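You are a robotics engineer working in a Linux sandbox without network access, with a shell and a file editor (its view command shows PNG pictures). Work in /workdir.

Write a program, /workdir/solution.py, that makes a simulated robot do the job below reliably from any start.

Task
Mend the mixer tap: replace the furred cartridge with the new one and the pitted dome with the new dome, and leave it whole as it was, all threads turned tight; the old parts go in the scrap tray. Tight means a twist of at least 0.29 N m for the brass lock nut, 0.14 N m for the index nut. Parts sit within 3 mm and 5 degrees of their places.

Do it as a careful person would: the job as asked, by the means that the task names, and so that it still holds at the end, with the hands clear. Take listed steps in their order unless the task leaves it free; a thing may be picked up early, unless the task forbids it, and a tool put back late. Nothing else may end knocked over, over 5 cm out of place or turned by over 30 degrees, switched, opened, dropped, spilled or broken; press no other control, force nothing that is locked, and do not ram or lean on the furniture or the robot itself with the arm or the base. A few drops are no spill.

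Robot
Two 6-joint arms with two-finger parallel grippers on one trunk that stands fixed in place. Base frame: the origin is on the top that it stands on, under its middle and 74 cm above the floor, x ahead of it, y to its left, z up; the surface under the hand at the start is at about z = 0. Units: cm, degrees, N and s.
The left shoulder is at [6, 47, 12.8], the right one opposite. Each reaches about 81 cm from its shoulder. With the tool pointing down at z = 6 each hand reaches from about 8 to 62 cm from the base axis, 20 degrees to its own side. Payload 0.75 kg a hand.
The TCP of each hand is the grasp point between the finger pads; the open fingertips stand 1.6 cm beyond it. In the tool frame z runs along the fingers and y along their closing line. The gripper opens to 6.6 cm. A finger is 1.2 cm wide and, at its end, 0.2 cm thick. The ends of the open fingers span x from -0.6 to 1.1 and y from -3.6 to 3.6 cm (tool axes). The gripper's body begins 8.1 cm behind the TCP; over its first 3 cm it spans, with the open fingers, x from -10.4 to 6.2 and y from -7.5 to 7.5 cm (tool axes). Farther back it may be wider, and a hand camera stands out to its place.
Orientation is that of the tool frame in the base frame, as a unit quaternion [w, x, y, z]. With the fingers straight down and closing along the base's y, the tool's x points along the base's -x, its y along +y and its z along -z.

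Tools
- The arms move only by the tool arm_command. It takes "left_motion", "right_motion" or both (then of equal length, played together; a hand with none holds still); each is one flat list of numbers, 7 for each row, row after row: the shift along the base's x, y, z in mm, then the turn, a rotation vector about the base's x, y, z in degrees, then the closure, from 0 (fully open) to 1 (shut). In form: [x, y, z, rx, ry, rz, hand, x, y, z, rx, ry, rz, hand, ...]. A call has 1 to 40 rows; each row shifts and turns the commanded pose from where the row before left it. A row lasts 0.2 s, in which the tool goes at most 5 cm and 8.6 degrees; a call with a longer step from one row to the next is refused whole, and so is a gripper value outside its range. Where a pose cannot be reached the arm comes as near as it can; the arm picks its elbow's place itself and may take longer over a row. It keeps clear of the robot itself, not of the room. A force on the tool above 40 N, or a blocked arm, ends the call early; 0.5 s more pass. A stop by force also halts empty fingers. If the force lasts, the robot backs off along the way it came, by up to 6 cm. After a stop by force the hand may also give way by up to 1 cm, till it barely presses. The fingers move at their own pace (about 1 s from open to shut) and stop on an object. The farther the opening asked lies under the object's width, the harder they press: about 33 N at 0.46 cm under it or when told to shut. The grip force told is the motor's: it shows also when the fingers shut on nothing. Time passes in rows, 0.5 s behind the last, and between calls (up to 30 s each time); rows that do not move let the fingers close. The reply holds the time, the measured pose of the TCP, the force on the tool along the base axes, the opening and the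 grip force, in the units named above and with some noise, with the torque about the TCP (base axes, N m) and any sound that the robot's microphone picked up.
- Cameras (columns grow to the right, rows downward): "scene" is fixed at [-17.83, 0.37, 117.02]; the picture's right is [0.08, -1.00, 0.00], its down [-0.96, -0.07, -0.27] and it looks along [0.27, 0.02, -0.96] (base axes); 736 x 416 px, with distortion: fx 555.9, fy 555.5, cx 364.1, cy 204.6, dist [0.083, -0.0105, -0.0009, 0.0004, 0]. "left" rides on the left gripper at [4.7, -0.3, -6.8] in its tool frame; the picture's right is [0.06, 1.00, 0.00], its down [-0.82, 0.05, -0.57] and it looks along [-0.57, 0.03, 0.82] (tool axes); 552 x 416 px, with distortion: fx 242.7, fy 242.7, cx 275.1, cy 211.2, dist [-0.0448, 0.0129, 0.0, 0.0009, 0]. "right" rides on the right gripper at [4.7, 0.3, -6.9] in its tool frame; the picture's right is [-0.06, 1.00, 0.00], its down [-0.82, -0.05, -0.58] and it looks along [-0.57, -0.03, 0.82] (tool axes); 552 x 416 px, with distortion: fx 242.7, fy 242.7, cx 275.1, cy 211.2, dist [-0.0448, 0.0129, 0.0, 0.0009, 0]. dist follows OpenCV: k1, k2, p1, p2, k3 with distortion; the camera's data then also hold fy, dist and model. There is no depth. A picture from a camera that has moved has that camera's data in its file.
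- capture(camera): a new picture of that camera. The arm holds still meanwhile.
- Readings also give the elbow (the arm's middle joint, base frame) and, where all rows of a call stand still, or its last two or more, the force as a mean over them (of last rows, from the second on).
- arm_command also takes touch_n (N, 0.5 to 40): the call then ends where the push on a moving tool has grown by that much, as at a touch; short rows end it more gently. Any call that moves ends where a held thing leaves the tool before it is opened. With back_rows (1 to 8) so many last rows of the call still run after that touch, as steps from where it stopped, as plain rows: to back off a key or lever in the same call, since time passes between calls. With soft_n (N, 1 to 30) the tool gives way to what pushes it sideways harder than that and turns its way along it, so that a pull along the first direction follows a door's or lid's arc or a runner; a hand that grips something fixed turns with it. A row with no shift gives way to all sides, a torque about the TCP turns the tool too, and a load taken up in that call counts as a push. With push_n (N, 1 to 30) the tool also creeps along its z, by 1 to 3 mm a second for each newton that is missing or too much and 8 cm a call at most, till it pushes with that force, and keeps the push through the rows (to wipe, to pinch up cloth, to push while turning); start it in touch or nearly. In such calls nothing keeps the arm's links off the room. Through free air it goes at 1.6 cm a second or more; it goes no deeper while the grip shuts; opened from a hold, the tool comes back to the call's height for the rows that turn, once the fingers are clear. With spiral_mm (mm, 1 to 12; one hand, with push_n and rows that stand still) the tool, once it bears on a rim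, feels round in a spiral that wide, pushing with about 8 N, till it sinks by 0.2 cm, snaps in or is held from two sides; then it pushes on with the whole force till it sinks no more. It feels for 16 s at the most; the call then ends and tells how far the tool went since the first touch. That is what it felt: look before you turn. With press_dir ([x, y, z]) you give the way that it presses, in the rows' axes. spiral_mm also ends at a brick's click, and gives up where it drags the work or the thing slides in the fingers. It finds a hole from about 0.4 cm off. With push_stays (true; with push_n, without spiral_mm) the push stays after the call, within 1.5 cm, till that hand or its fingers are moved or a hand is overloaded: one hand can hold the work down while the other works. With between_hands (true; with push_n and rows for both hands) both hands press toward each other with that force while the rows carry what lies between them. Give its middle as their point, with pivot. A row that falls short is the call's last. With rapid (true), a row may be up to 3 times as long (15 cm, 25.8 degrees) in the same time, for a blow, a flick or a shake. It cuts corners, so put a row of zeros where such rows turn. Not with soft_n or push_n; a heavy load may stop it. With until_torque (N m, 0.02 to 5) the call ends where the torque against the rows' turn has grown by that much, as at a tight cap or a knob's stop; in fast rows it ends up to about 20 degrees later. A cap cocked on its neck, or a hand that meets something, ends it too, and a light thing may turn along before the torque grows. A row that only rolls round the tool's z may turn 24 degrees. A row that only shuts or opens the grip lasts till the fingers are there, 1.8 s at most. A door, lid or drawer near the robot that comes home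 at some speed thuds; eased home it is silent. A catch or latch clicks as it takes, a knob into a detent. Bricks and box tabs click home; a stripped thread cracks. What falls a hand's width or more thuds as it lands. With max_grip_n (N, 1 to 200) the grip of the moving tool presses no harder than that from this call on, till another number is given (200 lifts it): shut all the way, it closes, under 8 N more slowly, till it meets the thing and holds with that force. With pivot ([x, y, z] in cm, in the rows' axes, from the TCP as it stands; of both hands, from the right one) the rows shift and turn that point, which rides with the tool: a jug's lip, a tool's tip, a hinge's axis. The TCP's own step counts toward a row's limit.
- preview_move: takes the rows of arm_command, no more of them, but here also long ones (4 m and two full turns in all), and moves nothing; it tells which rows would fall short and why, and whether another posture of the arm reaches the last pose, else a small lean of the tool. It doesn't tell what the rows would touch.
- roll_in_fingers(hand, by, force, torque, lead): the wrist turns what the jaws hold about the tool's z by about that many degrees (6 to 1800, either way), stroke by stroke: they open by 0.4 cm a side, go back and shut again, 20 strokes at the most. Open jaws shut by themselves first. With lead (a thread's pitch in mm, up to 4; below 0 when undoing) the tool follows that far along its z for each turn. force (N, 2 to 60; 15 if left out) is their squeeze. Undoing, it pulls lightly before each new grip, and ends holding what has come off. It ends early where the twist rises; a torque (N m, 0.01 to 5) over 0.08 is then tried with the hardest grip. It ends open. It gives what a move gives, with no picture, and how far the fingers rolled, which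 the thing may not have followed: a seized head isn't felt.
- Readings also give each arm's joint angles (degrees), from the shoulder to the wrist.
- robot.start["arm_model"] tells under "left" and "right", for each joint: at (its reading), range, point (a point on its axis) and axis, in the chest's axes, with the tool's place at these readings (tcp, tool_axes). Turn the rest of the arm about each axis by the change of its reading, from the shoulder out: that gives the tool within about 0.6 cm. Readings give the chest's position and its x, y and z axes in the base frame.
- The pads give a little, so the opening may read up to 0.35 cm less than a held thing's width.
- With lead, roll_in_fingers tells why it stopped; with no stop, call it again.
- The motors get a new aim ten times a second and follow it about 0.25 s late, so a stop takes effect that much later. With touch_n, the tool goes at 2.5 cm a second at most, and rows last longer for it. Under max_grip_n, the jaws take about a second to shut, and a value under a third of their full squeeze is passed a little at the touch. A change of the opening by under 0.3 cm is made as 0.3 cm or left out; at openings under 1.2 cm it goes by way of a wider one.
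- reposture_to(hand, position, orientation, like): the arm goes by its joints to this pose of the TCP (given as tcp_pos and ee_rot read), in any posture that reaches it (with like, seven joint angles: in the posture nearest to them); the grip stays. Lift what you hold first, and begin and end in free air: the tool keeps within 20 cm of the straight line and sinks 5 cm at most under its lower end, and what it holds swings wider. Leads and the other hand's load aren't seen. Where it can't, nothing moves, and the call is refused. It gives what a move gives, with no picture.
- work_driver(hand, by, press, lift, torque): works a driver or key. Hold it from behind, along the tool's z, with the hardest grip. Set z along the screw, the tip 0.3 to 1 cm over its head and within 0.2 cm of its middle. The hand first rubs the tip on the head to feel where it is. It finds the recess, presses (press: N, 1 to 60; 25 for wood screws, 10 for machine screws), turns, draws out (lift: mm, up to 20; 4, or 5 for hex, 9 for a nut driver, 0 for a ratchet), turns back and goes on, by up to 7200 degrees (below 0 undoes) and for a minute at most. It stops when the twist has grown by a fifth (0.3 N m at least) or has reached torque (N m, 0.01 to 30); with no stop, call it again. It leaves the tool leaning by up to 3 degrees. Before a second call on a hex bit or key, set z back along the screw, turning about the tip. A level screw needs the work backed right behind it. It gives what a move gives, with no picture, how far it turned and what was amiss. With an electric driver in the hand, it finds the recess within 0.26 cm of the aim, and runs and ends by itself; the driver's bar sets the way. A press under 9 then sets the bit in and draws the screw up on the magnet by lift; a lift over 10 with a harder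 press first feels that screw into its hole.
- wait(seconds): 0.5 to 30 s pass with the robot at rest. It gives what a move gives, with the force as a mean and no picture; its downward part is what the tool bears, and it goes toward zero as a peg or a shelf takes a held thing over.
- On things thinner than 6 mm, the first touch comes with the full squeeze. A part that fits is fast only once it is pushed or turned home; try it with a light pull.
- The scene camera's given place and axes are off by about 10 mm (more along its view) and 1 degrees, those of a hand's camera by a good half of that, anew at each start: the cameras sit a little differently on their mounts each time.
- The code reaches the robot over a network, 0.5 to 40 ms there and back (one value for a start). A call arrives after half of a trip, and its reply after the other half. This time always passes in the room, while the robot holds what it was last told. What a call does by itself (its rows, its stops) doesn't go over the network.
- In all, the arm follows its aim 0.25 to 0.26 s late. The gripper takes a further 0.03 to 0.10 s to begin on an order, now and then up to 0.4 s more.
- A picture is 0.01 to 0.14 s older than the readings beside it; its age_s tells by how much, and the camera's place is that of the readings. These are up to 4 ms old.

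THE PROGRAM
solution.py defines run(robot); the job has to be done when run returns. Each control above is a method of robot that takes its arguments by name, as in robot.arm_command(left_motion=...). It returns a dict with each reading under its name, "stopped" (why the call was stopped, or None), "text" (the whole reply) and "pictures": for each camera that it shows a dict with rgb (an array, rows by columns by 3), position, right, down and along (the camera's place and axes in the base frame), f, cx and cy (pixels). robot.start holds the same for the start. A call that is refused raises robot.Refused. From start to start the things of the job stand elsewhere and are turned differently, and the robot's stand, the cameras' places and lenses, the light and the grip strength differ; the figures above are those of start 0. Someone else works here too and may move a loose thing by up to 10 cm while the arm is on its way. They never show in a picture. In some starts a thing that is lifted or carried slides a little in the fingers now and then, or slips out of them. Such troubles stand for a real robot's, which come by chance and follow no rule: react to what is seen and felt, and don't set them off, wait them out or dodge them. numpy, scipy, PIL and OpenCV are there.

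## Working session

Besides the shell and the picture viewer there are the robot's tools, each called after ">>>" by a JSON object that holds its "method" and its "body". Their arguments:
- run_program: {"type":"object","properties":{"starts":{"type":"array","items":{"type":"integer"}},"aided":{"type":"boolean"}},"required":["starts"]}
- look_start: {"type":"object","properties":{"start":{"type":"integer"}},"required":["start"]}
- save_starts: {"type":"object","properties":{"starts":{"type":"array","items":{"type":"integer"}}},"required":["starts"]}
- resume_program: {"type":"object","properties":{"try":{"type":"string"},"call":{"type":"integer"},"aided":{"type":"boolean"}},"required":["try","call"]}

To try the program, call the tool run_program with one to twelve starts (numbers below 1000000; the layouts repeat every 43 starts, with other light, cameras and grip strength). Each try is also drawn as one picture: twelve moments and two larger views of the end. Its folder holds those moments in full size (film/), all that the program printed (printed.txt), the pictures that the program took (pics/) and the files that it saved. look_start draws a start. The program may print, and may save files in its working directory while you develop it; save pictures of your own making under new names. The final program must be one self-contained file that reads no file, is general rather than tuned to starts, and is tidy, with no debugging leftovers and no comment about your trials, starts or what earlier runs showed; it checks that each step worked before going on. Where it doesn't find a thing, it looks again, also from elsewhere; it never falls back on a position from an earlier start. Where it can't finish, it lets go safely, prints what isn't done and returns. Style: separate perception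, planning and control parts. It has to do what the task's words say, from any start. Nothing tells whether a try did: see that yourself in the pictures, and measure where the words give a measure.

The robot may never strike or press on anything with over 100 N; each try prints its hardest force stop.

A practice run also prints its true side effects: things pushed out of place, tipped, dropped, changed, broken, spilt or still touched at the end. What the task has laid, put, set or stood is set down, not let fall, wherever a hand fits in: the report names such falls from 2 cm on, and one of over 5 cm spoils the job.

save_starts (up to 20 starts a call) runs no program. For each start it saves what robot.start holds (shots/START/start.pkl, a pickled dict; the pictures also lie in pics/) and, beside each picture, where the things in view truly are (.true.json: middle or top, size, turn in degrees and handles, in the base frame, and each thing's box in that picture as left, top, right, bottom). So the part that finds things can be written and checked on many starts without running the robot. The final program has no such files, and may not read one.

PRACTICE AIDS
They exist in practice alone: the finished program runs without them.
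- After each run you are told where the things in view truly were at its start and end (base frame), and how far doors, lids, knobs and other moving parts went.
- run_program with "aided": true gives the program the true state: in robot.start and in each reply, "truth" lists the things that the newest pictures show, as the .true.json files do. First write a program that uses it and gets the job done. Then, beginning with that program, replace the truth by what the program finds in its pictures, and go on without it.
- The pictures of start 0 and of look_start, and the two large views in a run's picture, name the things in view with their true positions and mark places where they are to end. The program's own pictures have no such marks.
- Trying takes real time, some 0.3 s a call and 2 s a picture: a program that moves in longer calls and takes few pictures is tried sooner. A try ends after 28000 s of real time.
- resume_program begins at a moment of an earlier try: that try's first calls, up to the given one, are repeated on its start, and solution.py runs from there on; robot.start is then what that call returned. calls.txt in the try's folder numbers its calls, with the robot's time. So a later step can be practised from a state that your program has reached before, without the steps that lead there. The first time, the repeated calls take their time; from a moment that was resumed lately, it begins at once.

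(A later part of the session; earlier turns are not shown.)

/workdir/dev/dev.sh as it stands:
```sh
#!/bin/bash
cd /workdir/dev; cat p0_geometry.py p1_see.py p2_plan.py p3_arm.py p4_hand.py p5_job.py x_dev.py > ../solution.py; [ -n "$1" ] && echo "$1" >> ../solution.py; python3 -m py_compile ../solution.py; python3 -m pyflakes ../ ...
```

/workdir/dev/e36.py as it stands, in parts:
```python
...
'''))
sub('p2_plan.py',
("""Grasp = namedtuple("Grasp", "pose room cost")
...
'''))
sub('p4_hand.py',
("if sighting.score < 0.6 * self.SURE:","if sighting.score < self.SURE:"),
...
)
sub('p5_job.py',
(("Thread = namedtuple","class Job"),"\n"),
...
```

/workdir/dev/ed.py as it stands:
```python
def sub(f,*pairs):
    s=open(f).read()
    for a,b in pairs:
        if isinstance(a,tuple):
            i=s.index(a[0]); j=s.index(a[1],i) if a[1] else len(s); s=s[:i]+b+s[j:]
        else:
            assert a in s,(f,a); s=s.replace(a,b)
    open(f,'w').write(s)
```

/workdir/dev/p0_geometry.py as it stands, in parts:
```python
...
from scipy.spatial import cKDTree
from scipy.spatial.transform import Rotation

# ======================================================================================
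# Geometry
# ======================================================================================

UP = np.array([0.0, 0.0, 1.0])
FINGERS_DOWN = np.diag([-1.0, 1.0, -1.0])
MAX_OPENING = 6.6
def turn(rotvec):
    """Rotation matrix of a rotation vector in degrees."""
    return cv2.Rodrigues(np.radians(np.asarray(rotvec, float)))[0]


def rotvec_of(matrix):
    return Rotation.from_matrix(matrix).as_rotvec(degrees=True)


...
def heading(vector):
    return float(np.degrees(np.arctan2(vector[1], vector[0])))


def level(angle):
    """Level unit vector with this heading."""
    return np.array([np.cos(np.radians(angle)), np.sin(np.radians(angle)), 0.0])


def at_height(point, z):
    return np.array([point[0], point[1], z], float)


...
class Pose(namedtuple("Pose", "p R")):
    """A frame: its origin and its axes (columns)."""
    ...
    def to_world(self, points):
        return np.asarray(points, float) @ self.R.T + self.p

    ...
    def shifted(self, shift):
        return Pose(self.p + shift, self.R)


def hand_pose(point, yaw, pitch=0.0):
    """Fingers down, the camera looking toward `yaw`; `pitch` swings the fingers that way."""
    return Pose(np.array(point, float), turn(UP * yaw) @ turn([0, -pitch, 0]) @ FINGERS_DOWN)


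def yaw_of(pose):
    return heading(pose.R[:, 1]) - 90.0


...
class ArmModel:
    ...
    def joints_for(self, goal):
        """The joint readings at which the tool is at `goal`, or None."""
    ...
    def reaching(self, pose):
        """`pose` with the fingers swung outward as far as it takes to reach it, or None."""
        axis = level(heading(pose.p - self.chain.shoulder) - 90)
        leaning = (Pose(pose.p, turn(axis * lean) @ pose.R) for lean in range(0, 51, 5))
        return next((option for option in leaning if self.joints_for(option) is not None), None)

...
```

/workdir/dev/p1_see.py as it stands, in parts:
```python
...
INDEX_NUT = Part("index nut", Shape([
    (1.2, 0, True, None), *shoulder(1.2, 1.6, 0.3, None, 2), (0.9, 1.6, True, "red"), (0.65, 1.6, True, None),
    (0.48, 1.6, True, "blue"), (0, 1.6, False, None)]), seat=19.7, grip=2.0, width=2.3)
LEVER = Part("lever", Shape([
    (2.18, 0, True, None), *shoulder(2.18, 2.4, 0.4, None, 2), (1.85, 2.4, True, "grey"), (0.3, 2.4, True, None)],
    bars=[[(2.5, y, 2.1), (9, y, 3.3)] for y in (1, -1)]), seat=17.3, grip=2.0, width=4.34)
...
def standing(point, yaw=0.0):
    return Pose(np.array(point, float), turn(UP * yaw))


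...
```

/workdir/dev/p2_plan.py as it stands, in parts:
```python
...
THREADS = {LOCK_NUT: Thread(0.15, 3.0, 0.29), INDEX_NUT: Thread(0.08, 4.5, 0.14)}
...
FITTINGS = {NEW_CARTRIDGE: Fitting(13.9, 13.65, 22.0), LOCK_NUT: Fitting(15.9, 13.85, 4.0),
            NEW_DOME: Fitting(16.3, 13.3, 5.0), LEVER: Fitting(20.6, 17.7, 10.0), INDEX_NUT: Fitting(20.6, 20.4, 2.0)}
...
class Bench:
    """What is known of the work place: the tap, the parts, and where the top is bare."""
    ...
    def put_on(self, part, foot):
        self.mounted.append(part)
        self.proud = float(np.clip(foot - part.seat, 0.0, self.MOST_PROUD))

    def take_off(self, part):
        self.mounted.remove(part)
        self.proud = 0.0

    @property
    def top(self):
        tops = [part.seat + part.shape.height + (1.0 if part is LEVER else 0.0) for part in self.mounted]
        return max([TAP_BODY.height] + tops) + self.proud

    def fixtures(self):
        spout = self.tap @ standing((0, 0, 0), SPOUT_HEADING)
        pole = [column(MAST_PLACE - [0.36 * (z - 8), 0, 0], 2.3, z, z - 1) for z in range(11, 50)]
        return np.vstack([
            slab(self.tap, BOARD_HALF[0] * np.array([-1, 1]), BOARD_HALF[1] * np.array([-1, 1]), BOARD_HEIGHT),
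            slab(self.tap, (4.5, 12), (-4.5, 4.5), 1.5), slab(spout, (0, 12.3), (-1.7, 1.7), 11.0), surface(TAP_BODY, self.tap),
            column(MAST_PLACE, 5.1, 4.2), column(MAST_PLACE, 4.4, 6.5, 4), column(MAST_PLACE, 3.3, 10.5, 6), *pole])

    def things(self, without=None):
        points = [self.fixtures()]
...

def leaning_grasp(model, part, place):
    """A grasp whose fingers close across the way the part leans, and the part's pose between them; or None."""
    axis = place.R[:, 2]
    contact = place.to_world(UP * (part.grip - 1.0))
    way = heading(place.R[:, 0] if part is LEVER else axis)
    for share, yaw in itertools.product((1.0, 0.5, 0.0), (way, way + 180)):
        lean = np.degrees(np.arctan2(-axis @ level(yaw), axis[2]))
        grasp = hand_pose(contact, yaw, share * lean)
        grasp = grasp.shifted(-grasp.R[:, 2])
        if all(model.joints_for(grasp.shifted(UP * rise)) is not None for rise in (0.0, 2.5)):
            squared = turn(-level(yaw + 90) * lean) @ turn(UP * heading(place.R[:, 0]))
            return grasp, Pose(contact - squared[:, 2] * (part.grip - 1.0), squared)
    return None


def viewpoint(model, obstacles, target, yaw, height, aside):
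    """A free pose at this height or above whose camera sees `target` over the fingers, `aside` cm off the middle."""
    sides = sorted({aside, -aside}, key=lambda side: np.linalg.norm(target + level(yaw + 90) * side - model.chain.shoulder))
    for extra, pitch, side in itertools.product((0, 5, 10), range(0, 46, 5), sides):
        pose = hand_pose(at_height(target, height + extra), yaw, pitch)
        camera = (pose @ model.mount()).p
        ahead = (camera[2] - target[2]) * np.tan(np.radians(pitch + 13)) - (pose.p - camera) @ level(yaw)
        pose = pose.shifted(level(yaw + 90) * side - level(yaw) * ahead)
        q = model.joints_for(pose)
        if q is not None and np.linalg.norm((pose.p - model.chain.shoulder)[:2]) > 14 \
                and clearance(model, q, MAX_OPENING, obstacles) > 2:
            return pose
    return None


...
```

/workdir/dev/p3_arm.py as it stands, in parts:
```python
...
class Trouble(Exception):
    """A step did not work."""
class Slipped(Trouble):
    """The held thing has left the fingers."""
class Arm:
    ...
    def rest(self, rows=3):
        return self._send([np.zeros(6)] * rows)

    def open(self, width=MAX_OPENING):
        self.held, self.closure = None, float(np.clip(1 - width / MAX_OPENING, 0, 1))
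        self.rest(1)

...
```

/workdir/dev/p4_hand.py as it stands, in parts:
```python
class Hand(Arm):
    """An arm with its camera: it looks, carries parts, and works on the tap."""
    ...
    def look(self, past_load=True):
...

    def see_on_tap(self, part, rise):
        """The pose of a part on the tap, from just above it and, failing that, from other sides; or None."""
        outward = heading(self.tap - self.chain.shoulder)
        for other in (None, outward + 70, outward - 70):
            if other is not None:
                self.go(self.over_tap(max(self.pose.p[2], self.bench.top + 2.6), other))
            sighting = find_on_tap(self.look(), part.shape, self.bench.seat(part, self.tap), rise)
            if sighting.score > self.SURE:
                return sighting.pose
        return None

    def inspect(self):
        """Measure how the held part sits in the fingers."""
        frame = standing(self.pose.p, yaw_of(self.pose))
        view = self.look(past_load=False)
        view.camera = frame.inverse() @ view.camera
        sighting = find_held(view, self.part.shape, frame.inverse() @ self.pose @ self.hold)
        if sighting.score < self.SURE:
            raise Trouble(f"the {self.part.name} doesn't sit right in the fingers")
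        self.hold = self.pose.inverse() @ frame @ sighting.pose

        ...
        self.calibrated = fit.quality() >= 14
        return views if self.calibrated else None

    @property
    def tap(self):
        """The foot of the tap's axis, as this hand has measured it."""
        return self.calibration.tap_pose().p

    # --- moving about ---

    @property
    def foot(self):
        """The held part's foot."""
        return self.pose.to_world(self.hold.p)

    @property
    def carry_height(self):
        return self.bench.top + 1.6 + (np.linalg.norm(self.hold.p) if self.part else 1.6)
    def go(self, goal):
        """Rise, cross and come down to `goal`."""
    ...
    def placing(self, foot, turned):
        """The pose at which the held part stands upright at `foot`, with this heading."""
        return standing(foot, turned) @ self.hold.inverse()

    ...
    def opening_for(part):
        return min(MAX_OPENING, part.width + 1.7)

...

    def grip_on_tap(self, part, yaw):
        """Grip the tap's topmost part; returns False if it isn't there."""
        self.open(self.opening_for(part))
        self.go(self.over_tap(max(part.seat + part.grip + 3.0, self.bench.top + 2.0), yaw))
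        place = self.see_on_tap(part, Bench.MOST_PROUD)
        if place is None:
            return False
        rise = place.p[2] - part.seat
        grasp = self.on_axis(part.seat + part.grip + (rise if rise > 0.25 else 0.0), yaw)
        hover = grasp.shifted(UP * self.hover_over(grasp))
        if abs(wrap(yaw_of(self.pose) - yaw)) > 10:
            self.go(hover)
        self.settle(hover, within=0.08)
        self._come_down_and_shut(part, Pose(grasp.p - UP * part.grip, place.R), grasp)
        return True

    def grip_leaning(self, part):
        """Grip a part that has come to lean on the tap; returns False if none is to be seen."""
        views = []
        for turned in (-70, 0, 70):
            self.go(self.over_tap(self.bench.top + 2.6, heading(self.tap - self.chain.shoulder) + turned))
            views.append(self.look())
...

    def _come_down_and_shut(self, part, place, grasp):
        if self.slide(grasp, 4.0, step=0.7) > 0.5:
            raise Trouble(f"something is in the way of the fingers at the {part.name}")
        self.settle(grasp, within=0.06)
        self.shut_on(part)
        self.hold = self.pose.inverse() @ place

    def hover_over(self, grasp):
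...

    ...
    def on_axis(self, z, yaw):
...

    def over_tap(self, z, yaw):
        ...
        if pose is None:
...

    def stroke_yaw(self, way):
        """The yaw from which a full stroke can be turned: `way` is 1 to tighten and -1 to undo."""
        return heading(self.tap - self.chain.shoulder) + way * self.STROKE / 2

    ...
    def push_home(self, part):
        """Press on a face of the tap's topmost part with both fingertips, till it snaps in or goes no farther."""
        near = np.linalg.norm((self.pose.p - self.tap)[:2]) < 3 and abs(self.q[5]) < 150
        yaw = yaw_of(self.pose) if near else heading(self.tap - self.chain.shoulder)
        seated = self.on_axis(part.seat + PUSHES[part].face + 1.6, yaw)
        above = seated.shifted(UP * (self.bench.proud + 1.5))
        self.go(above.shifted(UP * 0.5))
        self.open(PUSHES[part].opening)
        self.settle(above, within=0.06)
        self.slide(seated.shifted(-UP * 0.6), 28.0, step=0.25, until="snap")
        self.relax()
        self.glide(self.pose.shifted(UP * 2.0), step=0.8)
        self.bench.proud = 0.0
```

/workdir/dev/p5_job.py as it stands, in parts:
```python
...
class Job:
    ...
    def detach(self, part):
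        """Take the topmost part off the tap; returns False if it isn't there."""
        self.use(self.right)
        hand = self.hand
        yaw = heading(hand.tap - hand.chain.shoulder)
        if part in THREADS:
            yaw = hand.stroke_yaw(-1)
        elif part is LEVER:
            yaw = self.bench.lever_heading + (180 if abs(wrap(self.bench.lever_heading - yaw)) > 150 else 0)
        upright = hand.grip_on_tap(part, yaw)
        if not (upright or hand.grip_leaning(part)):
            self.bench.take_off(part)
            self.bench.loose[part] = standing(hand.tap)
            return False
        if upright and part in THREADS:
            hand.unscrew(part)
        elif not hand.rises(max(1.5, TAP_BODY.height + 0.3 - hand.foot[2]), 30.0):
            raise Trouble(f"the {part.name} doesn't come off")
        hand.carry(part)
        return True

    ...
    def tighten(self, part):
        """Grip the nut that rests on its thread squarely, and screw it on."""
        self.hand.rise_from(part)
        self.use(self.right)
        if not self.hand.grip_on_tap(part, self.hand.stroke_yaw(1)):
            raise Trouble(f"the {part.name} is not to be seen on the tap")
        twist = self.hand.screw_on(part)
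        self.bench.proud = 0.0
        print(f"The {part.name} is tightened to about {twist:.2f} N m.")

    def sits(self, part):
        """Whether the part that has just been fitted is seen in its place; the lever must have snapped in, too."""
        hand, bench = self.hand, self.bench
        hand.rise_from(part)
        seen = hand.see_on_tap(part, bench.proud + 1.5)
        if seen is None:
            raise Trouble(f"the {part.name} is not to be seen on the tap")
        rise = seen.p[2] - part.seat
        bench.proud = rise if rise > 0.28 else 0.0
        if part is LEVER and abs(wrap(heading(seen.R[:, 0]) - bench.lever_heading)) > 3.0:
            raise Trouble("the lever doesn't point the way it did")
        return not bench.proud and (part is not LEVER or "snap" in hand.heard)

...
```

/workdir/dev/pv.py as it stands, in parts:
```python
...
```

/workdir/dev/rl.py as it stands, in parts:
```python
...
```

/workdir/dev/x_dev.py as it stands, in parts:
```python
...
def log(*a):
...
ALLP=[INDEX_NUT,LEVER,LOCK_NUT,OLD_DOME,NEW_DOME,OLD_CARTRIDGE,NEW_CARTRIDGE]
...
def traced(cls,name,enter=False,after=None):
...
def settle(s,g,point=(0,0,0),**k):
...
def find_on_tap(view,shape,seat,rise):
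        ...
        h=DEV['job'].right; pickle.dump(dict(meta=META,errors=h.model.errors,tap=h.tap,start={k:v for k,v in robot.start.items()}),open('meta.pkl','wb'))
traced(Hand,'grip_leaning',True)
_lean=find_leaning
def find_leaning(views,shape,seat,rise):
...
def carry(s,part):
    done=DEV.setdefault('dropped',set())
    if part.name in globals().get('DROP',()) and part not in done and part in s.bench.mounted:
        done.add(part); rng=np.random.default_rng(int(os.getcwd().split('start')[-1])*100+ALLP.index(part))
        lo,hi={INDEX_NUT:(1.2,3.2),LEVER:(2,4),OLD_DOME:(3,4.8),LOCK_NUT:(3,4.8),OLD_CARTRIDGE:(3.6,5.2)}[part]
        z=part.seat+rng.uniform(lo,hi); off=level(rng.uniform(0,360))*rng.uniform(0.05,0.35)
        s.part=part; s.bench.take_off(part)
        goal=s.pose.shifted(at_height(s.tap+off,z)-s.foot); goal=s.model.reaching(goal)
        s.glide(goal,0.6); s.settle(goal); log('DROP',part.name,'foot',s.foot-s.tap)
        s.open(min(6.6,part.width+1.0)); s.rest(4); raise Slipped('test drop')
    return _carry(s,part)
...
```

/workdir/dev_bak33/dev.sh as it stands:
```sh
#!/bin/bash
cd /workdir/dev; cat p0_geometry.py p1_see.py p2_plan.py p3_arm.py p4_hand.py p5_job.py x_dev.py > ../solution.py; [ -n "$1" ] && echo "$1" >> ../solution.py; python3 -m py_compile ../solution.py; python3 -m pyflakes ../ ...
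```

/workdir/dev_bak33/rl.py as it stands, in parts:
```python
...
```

```bash
cd /workdir/dev; ./G 8 'DROP|TROUBLE|find_leaning|see_on_tap|grip_leaning' 230 | awk '/==/ {print; next} /DROP/ {print; n=3; next} /find_leaning|TROUBLE/ {print; next} n>0 && /see_on_tap/ {print; n=0}'
```

```text
== 037_start0
 168   DROP index nut foot [ 0.01  0.08 22.19]
 170   !! TROUBLE in detach test drop p [19.01 -5.16 24.11] w 3.28
 179    see_on_tap index nut 3.50 -> [18.98 -5.2  20.07]/121 s0.71 TRUE [19.  -5.  20.1] tilt 0 err [-0.01  0.03 -0.03]
 246   DROP lever foot [ 0.11 -0.02 20.39]
 248   !! TROUBLE in detach test drop p [19.12 -5.43 22.19] w 5.33
 256    see_on_tap lever 3.50 -> [19.01 -5.28 17.46]/117 s0.62 TRUE [18.97 -5.07 17.4 ] tilt 0 err [0.04 0.03 0.06]
 322   DROP pitted dome foot [ 0.02  0.28 16.07]
 324   !! TROUBLE in detach test drop p [19.03 -4.96 18.89] w 6.37
 332    see_on_tap pitted dome 3.50 -> [18.99 -5.13 12.78]/121 s0.59 TRUE [18.9 -4.9 12.9] tilt 0 err [ 0.09  0.   -0.12]
 464   DROP lock nut foot [-0.08  0.28 16.36]
 466   !! TROUBLE in detach test drop p [18.85 -4.8  18.88] w 5.72
 475    see_on_tap lock nut 3.50 -> [19.01 -5.1  13.08]/121 s0.43 TRUE [19.  -4.7 13.4] tilt 12 err [ 0.01 -0.17 -0.32]
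 550   DROP furred cartridge foot [ 0.05 -0.23 15.39]
 552   !! TROUBLE in detach test drop p [18.99 -5.5  20.75] w 4.36
 570    see_on_tap furred cartridge 3.50 -> None s0.00
 584    find_leaning [50, 51, 52] [18.93 -5.26 13.02]/121 s0.56 tilt 10 dir 49 mid [19.5  -4.6  17.95] [([19.5, -4.4, 18.0], 10)]
== 037_start12
 193   DROP index nut foot [ 0.27  0.24 21.97]
 195   !! TROUBLE in detach test drop p [29.28 -4.88 23.97] w 3.28
 214    see_on_tap index nut 3.50 -> None s0.00
 228    find_leaning [25, 26, 27] [28.61 -5.73 19.5 ]/115 s0.00 tilt 39 dir -44 mid [28.97 -6.08 20.12] [([34.7, -0.3, 1.2], 89)]
 308    !! TROUBLE in locate the index nut is not to be seen p [ 36.55 -13.69  23.62] w 3.98
 376    !! TROUBLE in locate the index nut is not to be seen p [ 36.4  -13.28  24.1 ] w 5.17
 449    !! TROUBLE in locate the index nut is not to be seen p [ 36.45 -13.51  23.97] w 6.37
 519    !! TROUBLE in locate the index nut is not to be seen p [ 36.44 -13.65  23.89] w 6.37
== 037_start20
 175   DROP index nut foot [-0.14 -0.17 22.41]
 177   !! TROUBLE in detach test drop p [28.76 -4.53 24.4 ] w 3.27
 186    see_on_tap index nut 3.50 -> [28.89 -4.38 20.01]/120 s0.74 TRUE [29.  -5.  20.1] tilt 0 err [ 0.01  0.01 -0.09]
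 258   DROP lever foot [ 0.03  0.14 20.02]
 260   !! TROUBLE in detach test drop p [28.81 -4.44 21.87] w 5.35
 268    see_on_tap lever 3.50 -> [28.9  -4.41 17.42]/119 s0.67 TRUE [29.07 -5.02 17.4 ] tilt 0 err [-0.05 -0.01  0.02]
 311    !! TROUBLE in set_down the lever meets something before it stands p [  6.91 -15.88   2.79] w 4.36
 403   DROP pitted dome foot [ 0.2  -0.13 16.55]
 405   !! TROUBLE in detach test drop p [28.99 -4.74 19.49] w 6.37
 413    see_on_tap pitted dome 3.50 -> [28.86 -4.33 12.8 ]/120 s0.68 TRUE [28.9 -5.  12.9] tilt 0 err [ 0.08  0.06 -0.1 ]
 562   DROP lock nut foot [ 0.22 -0.09 17.48]
 564   !! TROUBLE in detach test drop p [29.22 -4.63 19.99] w 5.68
 573    see_on_tap lock nut 3.50 -> [28.94 -4.39 13.34]/120 s0.76 TRUE [29.  -5.  13.5] tilt 0 err [ 0.06 -0.   -0.16]
 657   DROP furred cartridge foot [-0.29  0.03 15.48]
 659   !! TROUBLE in detach test drop p [28.42 -4.72 20.64] w 4.36
 676    see_on_tap furred cartridge 3.50 -> None s0.06
 688    find_leaning [58, 59, 60] [29.01 -4.52 12.98]/119 s0.65 tilt 12 dir 153 mid [28.06 -4.04 17.87] [([28.2, -4.6, 18.0], 12)]
== 037_start36
 186   DROP index nut foot [-0.24 -0.01 21.19]
 188   !! TROUBLE in detach test drop p [18.68 -0.33 23.03] w 3.27
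 197    see_on_tap index nut 3.50 -> [18.95 -0.28 20.05]/120 s0.65 TRUE [19.   0.  20.1] tilt 0 err [-0.02  0.01 -0.05]
 267   DROP lever foot [-0.07  0.33 21.25]
 269   !! TROUBLE in detach test drop p [18.92 -0.08 23.23] w 5.33
 278    see_on_tap lever 3.50 -> [18.99 -0.2  18.55]/117 s0.45 TRUE [18.97  0.23 16.5 ] tilt 15 err [ 0.06 -0.14  2.05]
 355   DROP pitted dome foot [-0.09  0.14 17.1 ]
 357   !! TROUBLE in detach test drop p [18.93 -0.12 19.94] w 6.35
 365    see_on_tap pitted dome 3.50 -> [18.94 -0.24 12.76]/120 s0.62 TRUE [18.9  0.  12.9] tilt 0 err [ 0.07  0.06 -0.14]
 499   DROP lock nut foot [-0.04  0.1  17.09]
 501   !! TROUBLE in detach test drop p [18.93 -0.18 20.01] w 5.72
 510    see_on_tap lock nut 3.50 -> [18.96 -0.26 13.4 ]/120 s0.71 TRUE [19.   0.  13.5] tilt 0 err [-0.01  0.03 -0.1 ]
 534    !! TROUBLE in set_down the part left the fingers p [ 45.9  -26.84   5.98] w 1.25
 621   DROP furred cartridge foot [-0.03 -0.08 15.36]
 623   !! TROUBLE in detach test drop p [18.8  -0.74 20.6 ] w 4.38
 641    see_on_tap furred cartridge 3.50 -> None s0.00
 655    find_leaning [54, 55, 56] [18.9  -0.4  12.89]/120 s0.60 tilt 13 dir 46 mid [19.69  0.4  17.76] [([19.7, 0.7, 17.9], 13)]
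== 037_start39
 178   DROP index nut foot [ 0.2  -0.22 22.14]
 180   !! TROUBLE in detach test drop p [14.17 -0.56 24.2 ] w 3.3
 199    see_on_tap index nut 3.50 -> None s0.00
 213    find_leaning [25, 26, 27] [13.57 -0.57 20.26]/106 s0.00 tilt 59 dir -39 mid [14.1  -1.   20.67] [([25.5, -10.9, 0.8], 180)]
 282    !! TROUBLE in locate the index nut is not to be seen p [20.74 -9.21 24.24] w 4.0
 344    !! TROUBLE in locate the index nut is not to be seen p [20.55 -9.41 23.99] w 5.2
 410    !! TROUBLE in locate the index nut is not to be seen p [20.51 -9.37 24.02] w 6.39
 477    !! TROUBLE in locate the index nut is not to be seen p [20.73 -9.32 24.01] w 6.39
== 037_start40
 174   DROP index nut foot [ 0.12 -0.06 21.79]
 176   !! TROUBLE in detach test drop p [24.    0.11 23.66] w 3.26
 186    see_on_tap index nut 3.50 -> [23.86  0.3  20.15]/122 s0.69 TRUE [24.   0.  20.1] tilt 0 err [-0.    0.03  0.05]
 277   DROP lever foot [-0.06 -0.03 19.42]
 279   !! TROUBLE in detach test drop p [23.68  0.12 21.54] w 5.33
 287    see_on_tap lever 3.50 -> [23.8   0.16 17.36]/120 s0.65 TRUE [23.97 -0.12 17.4 ] tilt 0 err [-0.03  0.   -0.04]
 356   DROP pitted dome foot [ 0.05  0.09 16.17]
 358   !! TROUBLE in detach test drop p [23.89  0.4  19.04] w 6.38
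 367    see_on_tap pitted dome 3.50 -> [23.84  0.26 12.78]/122 s0.63 TRUE [23.9 -0.1 12.9] tilt 0 err [ 0.07  0.09 -0.12]
 500   DROP lock nut foot [ 0.02 -0.08 16.95]
 502   !! TROUBLE in detach test drop p [23.86  0.17 19.32] w 5.71
 513    see_on_tap lock nut 3.50 -> [23.85  0.3  13.46]/122 s0.72 TRUE [24.   0.  13.5] tilt 0 err [-0.02  0.03 -0.04]
 601   DROP furred cartridge foot [-0.04  0.24 15.73]
 603   !! TROUBLE in detach test drop p [23.73  0.41 21.26] w 4.35
 620    see_on_tap furred cartridge 3.50 -> None s0.13
 633    find_leaning [50, 51, 52] [24.14  0.3  10.26]/121 s0.07 tilt 5 dir -175 mid [23.67  0.26 15.24] []
 646    !! TROUBLE in grip the furred cartridge is not where it was p [26.44 -9.19  9.04] w 5.05
 720    !! TROUBLE in locate the furred cartridge is not to be seen p [30.6  -8.17 24.25] w 6.25
 780    !! TROUBLE in locate the furred cartridge is not to be seen p [30.21 -8.09 23.69] w 6.6
 843    !! TROUBLE in locate the furred cartridge is not to be seen p [30.47 -8.12 24.17] w 6.6
== 037_start41
 182   DROP index nut foot [ 0.17 -0.14 20.93]
 184   !! TROUBLE in detach test drop p [24.16 -0.27 23.02] w 3.34
 193    see_on_tap index nut 3.50 -> [23.98 -0.1  20.09]/121 s0.73 TRUE [24.   0.  20.1] tilt 0 err [ 0.01  0.02 -0.01]
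 273   DROP lever foot [-0.08 -0.09 20.46]
 275   !! TROUBLE in detach test drop p [23.79 -0.2  22.3 ] w 5.33
 283    see_on_tap lever 3.50 -> [24.02 -0.12 18.75]/122 s0.54 TRUE [23.98  0.04 17.4 ] tilt 9 err [ 0.08 -0.05  1.35]
 349   DROP pitted dome foot [-0.06  0.15 17.41]
 351   !! TROUBLE in detach test drop p [23.77 -0.26 20.43] w 6.38
 359    see_on_tap pitted dome 3.50 -> [24.09 -0.02 12.87]/121 s0.64 TRUE [24.1  0.  12.9] tilt 0 err [ 0.02  0.09 -0.03]
 495   DROP lock nut foot [-0.16 -0.06 16.72]
 497   !! TROUBLE in detach test drop p [23.86 -0.01 19.63] w 5.7
 506    see_on_tap lock nut 3.50 -> [23.98 -0.03 13.37]/121 s0.73 TRUE [24.   0.  13.5] tilt 0 err [ 0.01  0.08 -0.13]
 588   DROP furred cartridge foot [-0.09  0.16 14.48]
 590   !! TROUBLE in detach test drop p [23.84 -0.02 19.92] w 4.34
 603    see_on_tap furred cartridge 3.50 -> [23.93 -0.08 14.04]/121 s0.40 TRUE [23.5  0.4 12.7] tilt 9 err [ 0.46 -0.37  1.34]
 617    !! TROUBLE in grip_on_tap the fingers don't hold the furred cartridge p [23.65 -0.11 19.6 ] w 2.92
== 037_start5
 197   DROP index nut foot [ 0.15 -0.18 22.06]
 199   !! TROUBLE in detach test drop p [24.16 -0.19 24.02] w 3.28
 209    see_on_tap index nut 3.50 -> [23.93 -0.07 20.07]/120 s0.75 TRUE [24.   0.  20.1] tilt 0 err [-0.05  0.02 -0.03]
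 285   DROP lever foot [-0.16 -0.16 21.2 ]
 287   !! TROUBLE in detach test drop p [23.92 -0.33 23.48] w 5.32
 295    see_on_tap lever 3.50 -> [24.01 -0.11 18.75]/124 s0.56 TRUE [23.93  0.04 17.5 ] tilt 8 err [ 0.1  -0.06  1.25]
 365   DROP pitted dome foot [-0.04  0.29 16.66]
 367   !! TROUBLE in detach test drop p [24.01  0.3  19.71] w 6.29
 375    see_on_tap pitted dome 3.50 -> [24.05 -0.05 12.8 ]/120 s0.66 TRUE [24.  -0.1 12.9] tilt 0 err [ 0.07  0.14 -0.1 ]
 527   DROP lock nut foot [-0.2   0.23 16.48]
 529   !! TROUBLE in detach test drop p [23.77  0.16 19.19] w 5.72
 539    see_on_tap lock nut 3.50 -> [23.98 -0.05 14.92]/120 s0.55 TRUE [24.2 -0.4 13.2] tilt 15 err [-0.2   0.43  1.72]
 621   DROP furred cartridge foot [-0.11  0.08 15.66]
 623   !! TROUBLE in detach test drop p [24.02 -0.07 21.4 ] w 4.33
 642    see_on_tap furred cartridge 3.50 -> None s0.03
 656    find_leaning [50, 51, 52] [23.89  0.04 12.81]/119 s0.62 tilt 13 dir -42 mid [24.71 -0.71 17.68] [([24.7, -0.6, 17.8], 13)]
```

```bash
cd /workdir/runs; awk '$1>=258 && $1<=372' 037_start20/log.txt | cut -c1-200; awk '$1>=296 && $1<=312' 037_start20/steps.txt | cut -c1-140; cd ../dev; python3 pv.py 037_start20:26,27,28,29,30,31
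```

```text
 258   DROP lever foot [ 0.03  0.14 20.02]
 260   !! TROUBLE in detach test drop p [28.81 -4.44 21.87] w 5.35
 260  > free_hand
 264  > detach lever
 264   > grip_on_tap lever 119.79
 268    see_on_tap lever 3.50 -> [28.9  -4.41 17.42]/119 s0.67 TRUE [29.07 -5.02 17.4 ] tilt 0 err [-0.05 -0.01  0.02]
 278    slide [28.88 -4.38 19.3 ]/y-240/t0 4.00 -> -0.26 p [28.92 -4.4  19.04] F [1.3 2.8 2.6]
 287    close 30.00 -> 4.32
 291   slide [28.85 -4.4  20.8 ]/y-240/t1 30.00 -> 0.05 p [28.78 -4.43 20.75] F [-5.5 -9.  -4.9]
 294   inspect -> None lever hold [ 0.04 -0.02  1.82] pitch -0.0 s0.67 TRUE [28.87 -5.12 21.4 ] tilt 1 err [ 0.01 -0.05  0.11]
 294  > park
 299   > set_down [  7. -16.   0.] 168.17
 303    inspect -> None lever hold [ 0.03 -0.    1.81] pitch -0.1 s0.74 TRUE [  6.79 -16.46   3.3 ] tilt 0 err [ 0.09 -0.25  0.07]
 311    slide [  6.97 -15.99   0.81]/y-190/t0 3.00 -> 1.97 p [  6.91 -15.88   2.79] F [-1.5 -3.2  7.7]
 311    !! TROUBLE in set_down the lever meets something before it stands p [  6.91 -15.88   2.79] w 4.36
 311  > free_hand
 311   > park
 316    > set_down [  7. -16.   0.] 168.17
 320     inspect -> None lever hold [ 0.17 -0.02  2.75] pitch 3.0 s0.72 TRUE [  7.12 -16.42   1.9 ] tilt 3 err [ 0.14 -0.24  0.5 ]
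 328     slide [  6.98 -15.99   1.76]/y-196/t3 3.00 -> 1.02 p [  7.05 -15.98   2.78] F [ 0.6 -3.5  7. ]
 333        find 34 lever [[  7.03 -16.03  -0.05]/167 s0.68]
 333     measure lever [  7.07 -15.99   0.  ]/168 2.00 -> [  7.03 -16.03  -0.05]/167 TRUE [  7.06 -16.48   0.  ] tilt 0 err [ 0.09 -0.17 -0.05]
 335  > pick lever
 335   > locate lever
 338       find 35 lever [[  7.04 -16.06   0.05]/168 s0.65, [ 1.93 -3.5   0.01]/90 s0.23, [ -0.27 -15.14   0.01]/-2 s0.15]
 338   plan_pick right lever [  7.04 -16.06   0.05]/168 -> [  7.04 -16.06   2.05]/y-217/t0 room 3.8
 338   > grip lever [  7.04 -16.06   0.05]/168 [  7.04 -16.06   2.05]/y-217/t0
 343       find 36 lever [[  7.03 -16.04  -0.01]/167 s0.65]
 343    measure lever [  7.04 -16.06   0.05]/168 3.00 -> [  7.03 -16.04  -0.01]/167 TRUE [  7.06 -16.48   0.  ] tilt 0 err [ 0.09 -0.18 -0.01]
 349    slide [  7.03 -16.04   1.99]/y-217/t0 4.00 -> 0.03 p [  7.05 -16.03   2.02] F [0.8 0.5 2.8]
 350    close 30.00 -> 4.32
 353   inspect -> None lever hold [-0.01  0.    2.04] pitch 0.7 s0.76 TRUE [  7.07 -16.22   4.  ] tilt 0 err [ 0.07 -0.27 -0.1 ]
 353  > park
 358   > set_down [  7. -16.   0.] 168.17
 362    inspect -> None lever hold [-0.01  0.01  2.05] pitch 0.6 s0.74 TRUE [  6.9 -16.5   3.4] tilt 1 err [ 0.01 -0.26 -0.11]
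 372    slide [  7.03 -16.01   1.05]/y-215/t1 3.00 -> 0.93 p [  7.04 -16.05   1.98] F [ 0.4 -1.8  9. ]
296 r park/look_at/go/anchor [28.7  -4.59 23.95] j6 -58 F [ 0.4  0.9 -1.6] tw 0.04 w 4.32 lag [-0.03 -1.2  -0.47 -0.   -0.14 -0.02]
297 r look_at/go/glide/travel [ 20.98 -18.76  24.21] j6 -26 F [3.4 5.6 1.9] tw 0.10 w 4.32 lag [ 0.27 -1.39  0.02  0.08  0.    0.46]
298 r look_at/look/picture/rest [ 20.93 -18.83  24.13] j6 -26 F [3.9 5.7 2.6] tw 0.06 w 4.32 lag [ 0.26 -1.29 -0.24  0.07  0.07  0.36]
300 r set_down/go/glide/travel [  6.97 -16.16  24.15] j6 -82 F [-0.7 -5.4 -5.3] tw -0.05 w 4.32 lag [ 0.3  -0.04 -1.45  0.08  0.1  -0.41]
301 r set_down/go/glide/travel [  6.72 -16.08   5.28] j6 -82 F [-0.4  1.   1.6] tw -0.07 w 4.32 lag [-0.17 -0.04 -0.19  0.1   0.03 -0.25]
302 r inspect/look/picture/rest [  6.74 -16.06   5.18] j6 -82 F [0.  1.3 2. ] tw -0.04 w 4.32 lag [-0.16 -0.24 -0.18  0.11  0.14 -0.25]
304 r settle/settle/glide/travel [  6.84 -16.07   2.9 ] j6 -81 F [0.2 1.  0.2] tw 0.06 w 4.32 lag [-0.53 -0.14 -0.29 -0.    0.11 -0.1 ]
305 r settle/settle/nudge/travel [  7.04 -16.11   2.77] j6 -81 F [-0.8 -1.4  0.4] tw -0.02 w 4.32 lag [-0.39 -0.4  -0.27  0.02 -0.18 -0.1 ]
306 r settle/settle/nudge/travel [  7.04 -16.09   2.78] j6 -81 F [ 0.2 -0.5  0.6] tw 0.08 w 4.32 lag [-0.39 -0.41 -0.25  0.36 -0.44 -0.1 ]
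307 r settle/settle/nudge/travel [  6.92 -15.84   2.75] j6 -81 F [-0.7  0.3  0.4] tw -0.04 w 4.42 lag [-0.37 -0.46 -0.25  0.06  0.08 -0.1 ]
308 r settle/settle/glide/travel [  7.03 -15.69   3.28] j6 -82 F [-1.  -1.6 -6.1] tw -0.00 w 4.36 lag [-0.35 -1.18 -1.18  0.05  0.23 -0.43]
309 r settle/settle/glide/travel [  6.89 -15.98   2.99] j6 -82 F [0.2 1.3 0.9] tw -0.06 w 4.36 lag [ 0.15 -0.17 -0.22  0.08  0.19 -0.42]
310 r park/set_down/slide/lean [  6.91 -15.91   2.82] j6 -82 F [0.  0.1 2. ] tw -0.11 w 4.36 lag [-0.48 -0.23 -0.06 -0.   -0.12 -0.17]
311 r park/set_down/slide/lean [  6.91 -15.88   2.79] j6 -82 F [-1.5 -3.2  7.7] tw -0.04 w 4.36 lag [-0.47 -0.11  0.05 -0.02 -0.4   0.06]
312 r look_at/go/glide/travel [  7.2  -15.89  23.98] j6 -82 F [-0.4 -0.6 -5.4] tw -0.02 w 4.36 lag [ 0.06 -1.04 -1.52 -0.01  0.54  0.16]
```

View /workdir/dev/view/b.png

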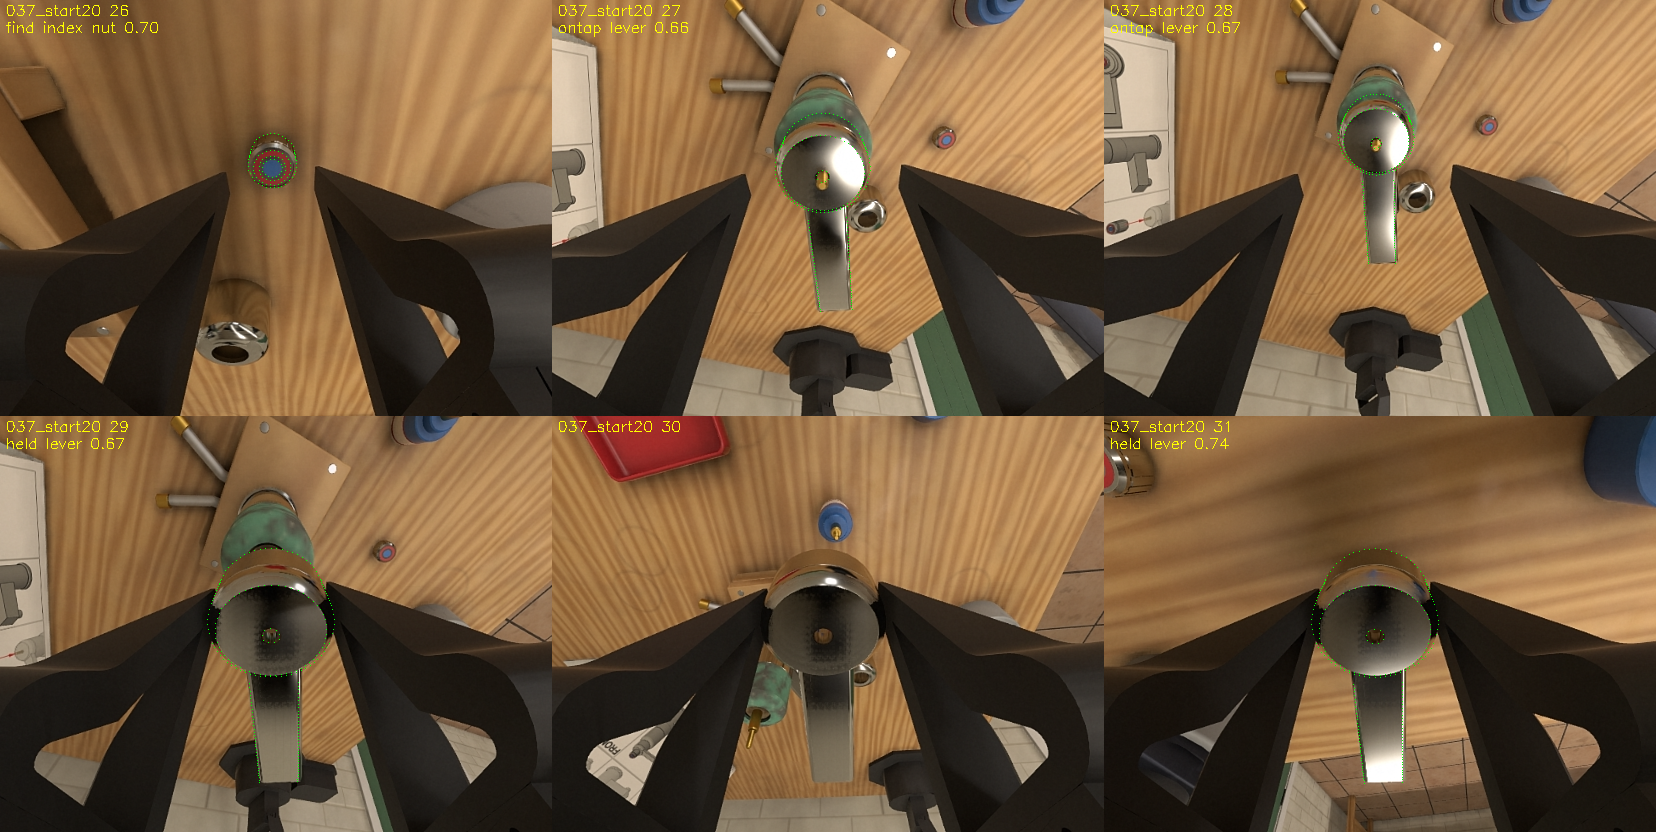

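```bash
cd /workdir/dev; python3 - <<'E'
from ed import sub
sub('p0_geometry.py',('''def yaw_of(pose):''','''def leans(pose):
    """Whether a part at this pose is clearly off the upright."""
    return pose.R[2, 2] < np.cos(np.radians(5.0))


def yaw_of(pose):'''))
sub('p4_hand.py',
(('''    def see_on_tap(''','''    def inspect('''),'''    def see_on_tap(self, part):
        """The pose of the tap's topmost part, or None. Unless it shows near its seat, it is seen from three sides."""
        seat, rise, views = self.bench.seat(part, self.tap), Bench.MOST_PROUD + 0.5, []
        for turned in (None, 70, -70):
            if turned is not None:
                self.go(self.over_tap(max(self.pose.p[2], self.bench.top + 2.6), self.outward + turned))
            views.append(self.look())
            sighting = find_on_tap(views[-1], part.shape, seat, rise)
            if sighting.score > self.SURE and sighting.pose.p[2] < part.seat + 0.8:
                return sighting.pose
        sighting = find_leaning(views, part.shape, seat, rise)
        return sighting.pose if sighting.score > self.SURE else None

'''),
(('''    def grip_on_tap(''','''    def _come_down_and_shut('''),'''    def grip_on_tap(self, part, yaw):
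        """Grip the tap's topmost part, with this yaw unless it leans; returns its pose, or None if it isn't there."""
        self.open(self.opening_for(part))
        self.go(self.over_tap(max(part.seat + part.grip + 3.0, self.bench.top + 2.0), yaw))
        place = self.see_on_tap(part)
        if place is None:
            return None
        if leans(place):
            grasp, place = leaning_grasp(self.model, part, place)
        else:
            rise = place.p[2] - part.seat
            grasp = self.on_axis(part.seat + part.grip + (rise if rise > 0.25 else 0.0), yaw)
            place = standing(grasp.p - UP * part.grip, heading(place.R[:, 0]))
        hover = grasp.shifted(UP * self.hover_over(grasp))
        if np.linalg.norm(rotvec_of(hover.R @ self.pose.R.T)) > 10:
            self.go(hover)
        self.settle(hover, within=0.08)
        self._come_down_and_shut(part, place, grasp)
        return place

'''),
('''    # --- moving about ---
''','''    @property
    def outward(self):
        """The heading from the shoulder to the tap."""
        return heading(self.tap - self.chain.shoulder)

    # --- moving about ---
'''),
('''            outward = heading(self.tap - self.chain.shoulder)
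            pose = self.model.reaching(hand_pose(at_height(self.tap, z) - level(outward) * back, outward + turned, pitch))
''','''            point = at_height(self.tap, z) - level(self.outward) * back
            pose = self.model.reaching(hand_pose(point, self.outward + turned, pitch))
'''),
("return heading(self.tap - self.chain.shoulder) + way * self.STROKE / 2","return self.outward + way * self.STROKE / 2"),
("if near else heading(self.tap - self.chain.shoulder)","if near else self.outward"))
sub('p2_plan.py',
(('''def leaning_grasp(''','''def viewpoint('''),'''def leaning_grasp(model, part, place):
    """A grasp whose fingers close across the way the part leans, and the pose that they give the part."""
    axis = place.R[:, 2]
    contact = place.to_world(UP * (part.grip - 1.0))
    way = heading(place.R[:, 0] if part is LEVER else axis)
    for share, yaw in itertools.product((1.0, 0.5, 0.0), (way, way + 180)):
        lean = np.degrees(np.arctan2(-axis @ level(yaw), axis[2]))
        grasp = hand_pose(contact, yaw, share * lean) @ Pose(-UP, np.eye(3))
        if all(model.joints_for(grasp.shifted(UP * rise)) is not None for rise in (0.0, 3.0)):
            squared = turn(-level(yaw + 90) * lean) @ turn(UP * heading(place.R[:, 0]))
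            return grasp, Pose(contact - squared[:, 2] * (part.grip - 1.0), squared)
    raise Trouble(f"the fingers can't get at the {part.name}")


'''))
sub('p5_job.py',
("yaw = heading(hand.tap - hand.chain.shoulder)\n","yaw = hand.outward\n"),
('''        upright = hand.grip_on_tap(part, yaw)
        if not (upright or hand.grip_leaning(part)):''','''        place = hand.grip_on_tap(part, yaw)
        if place is None:'''),
("if upright and part in THREADS:","if part in THREADS and not leans(place):"),
('''        if not self.hand.grip_on_tap(part, self.hand.stroke_yaw(1)):
            raise Trouble(f"the {part.name} is not to be seen on the tap")''',
'''        place = self.hand.grip_on_tap(part, self.hand.stroke_yaw(1))
        if place is None or leans(place) or place.p[2] > FITTINGS[part].deep + 0.3:
            raise Trouble(f"the {part.name} doesn't rest on its thread")'''),
('''        seen = hand.see_on_tap(part, bench.proud + 1.5)
        if seen is None:
            raise Trouble(f"the {part.name} is not to be seen on the tap")''',
'''        seen = hand.see_on_tap(part)
        if seen is None or leans(seen):
            raise Trouble(f"the {part.name} doesn't stand upright on the tap")'''))
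sub('x_dev.py',("traced(Hand,'grip_leaning',True)\n",""))
E
grep -n "class Trouble" -B6 -A8 p3_arm.py; grep -n "heading(.*shoulder)" p*.py
```

```text
2-
3-# ======================================================================================
4-# Control
5-# ======================================================================================
6-
7-
8:class Trouble(Exception):
9-    """A step did not work."""
10-
11-
12-class Slipped(Trouble):
13-    """The held thing has left the fingers."""
14-
15-
16-class Arm:
p0_geometry.py:206:        swing = heading(goal.p - self.chain.shoulder)
p0_geometry.py:215:        axis = level(heading(pose.p - self.chain.shoulder) - 90)
p2_plan.py:165:    outward = heading(point - model.chain.shoulder)
p4_hand.py:36:        pose = viewpoint(self.model, self.bench.obstacles(), target, heading(target - self.chain.shoulder) + turned,
p4_hand.py:122:        return heading(self.tap - self.chain.shoulder)
p5_job.py:74:            hand.calibration.swing(heading(MAST_PLACE - hand.chain.shoulder) - heading(foot - hand.chain.shoulder))
p5_job.py:149:        outward = heading(self.bench.tap.p - hand.chain.shoulder)
```

```bash
cd /workdir/dev; grep -n "Slipped" p*.py x_dev.py; python3 - <<'E'
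from ed import sub
sub('p3_arm.py',(('class Trouble(','class Arm:'),''),("raise Slipped(","raise Trouble("))
sub('p0_geometry.py',('''from scipy.spatial.transform import Rotation

''','''from scipy.spatial.transform import Rotation


class Trouble(Exception):
    """A step did not work."""


'''))
sub('x_dev.py',("raise Slipped(","raise Trouble("),
("rng.uniform(0.05,0.35)","rng.uniform(0.05,0.15 if part is INDEX_NUT else 0.25)"))
open('x_dev.py','a').write('''_lower=Hand.lower_onto_tap
def lower(s,turned):
    part=s.part; done=DEV.setdefault('dropped2',set())
    if part.name in globals().get('DROP2',()) and part not in done:
        done.add(part); rng=np.random.default_rng(int(os.getcwd().split('start')[-1])*100+50+ALLP.index(part))
        z=FITTINGS[part].entry+rng.uniform(0.2,1.3); off=level(rng.uniform(0,360))*rng.uniform(0.05,0.15 if part is INDEX_NUT else 0.25)
        above=s.placing(at_height(s.tap,max(FITTINGS[part].entry,s.bench.top)+1.3),turned); s.go(s.model.reaching(above) or above); s.inspect()
        goal=s.placing(at_height(s.tap+off,z),turned); goal=s.model.reaching(goal)
        s.settle(goal,s.hold.p); log('DROP',part.name,'foot',s.foot-s.tap)
        s.open(min(6.6,part.width+1.0)); s.rest(4); raise Trouble('test drop')
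    return _lower(s,turned)
Hand.lower_onto_tap=lower
''')
E
head -25 p0_geometry.py; ./dev.sh 'DROP=("lever","lock nut","furred cartridge"); DROP2=("new cartridge","lock nut","new dome","lever","index nut")'
```

```text
p3_arm.py:12:class Slipped(Trouble):
p3_arm.py:74:            raise Slipped("the part left the fingers")
x_dev.py:137:        s.open(min(6.6,part.width+1.0)); s.rest(4); raise Slipped('test drop')
"""Mend the mixer tap: new cartridge, new dome, threads tight, old parts in the scrap tray.

Lengths are in cm and angles in degrees. The file has four parts: geometry, perception,
planning and control; the job itself is at the end.
"""
import itertools
from collections import namedtuple

import cv2
import numpy as np
from scipy.optimize import least_squares
from scipy.spatial import cKDTree
from scipy.spatial.transform import Rotation


class Trouble(Exception):
    """A step did not work."""


# ======================================================================================
# Geometry
# ======================================================================================

UP = np.array([0.0, 0.0, 1.0])
FINGERS_DOWN = np.diag([-1.0, 1.0, -1.0])
```

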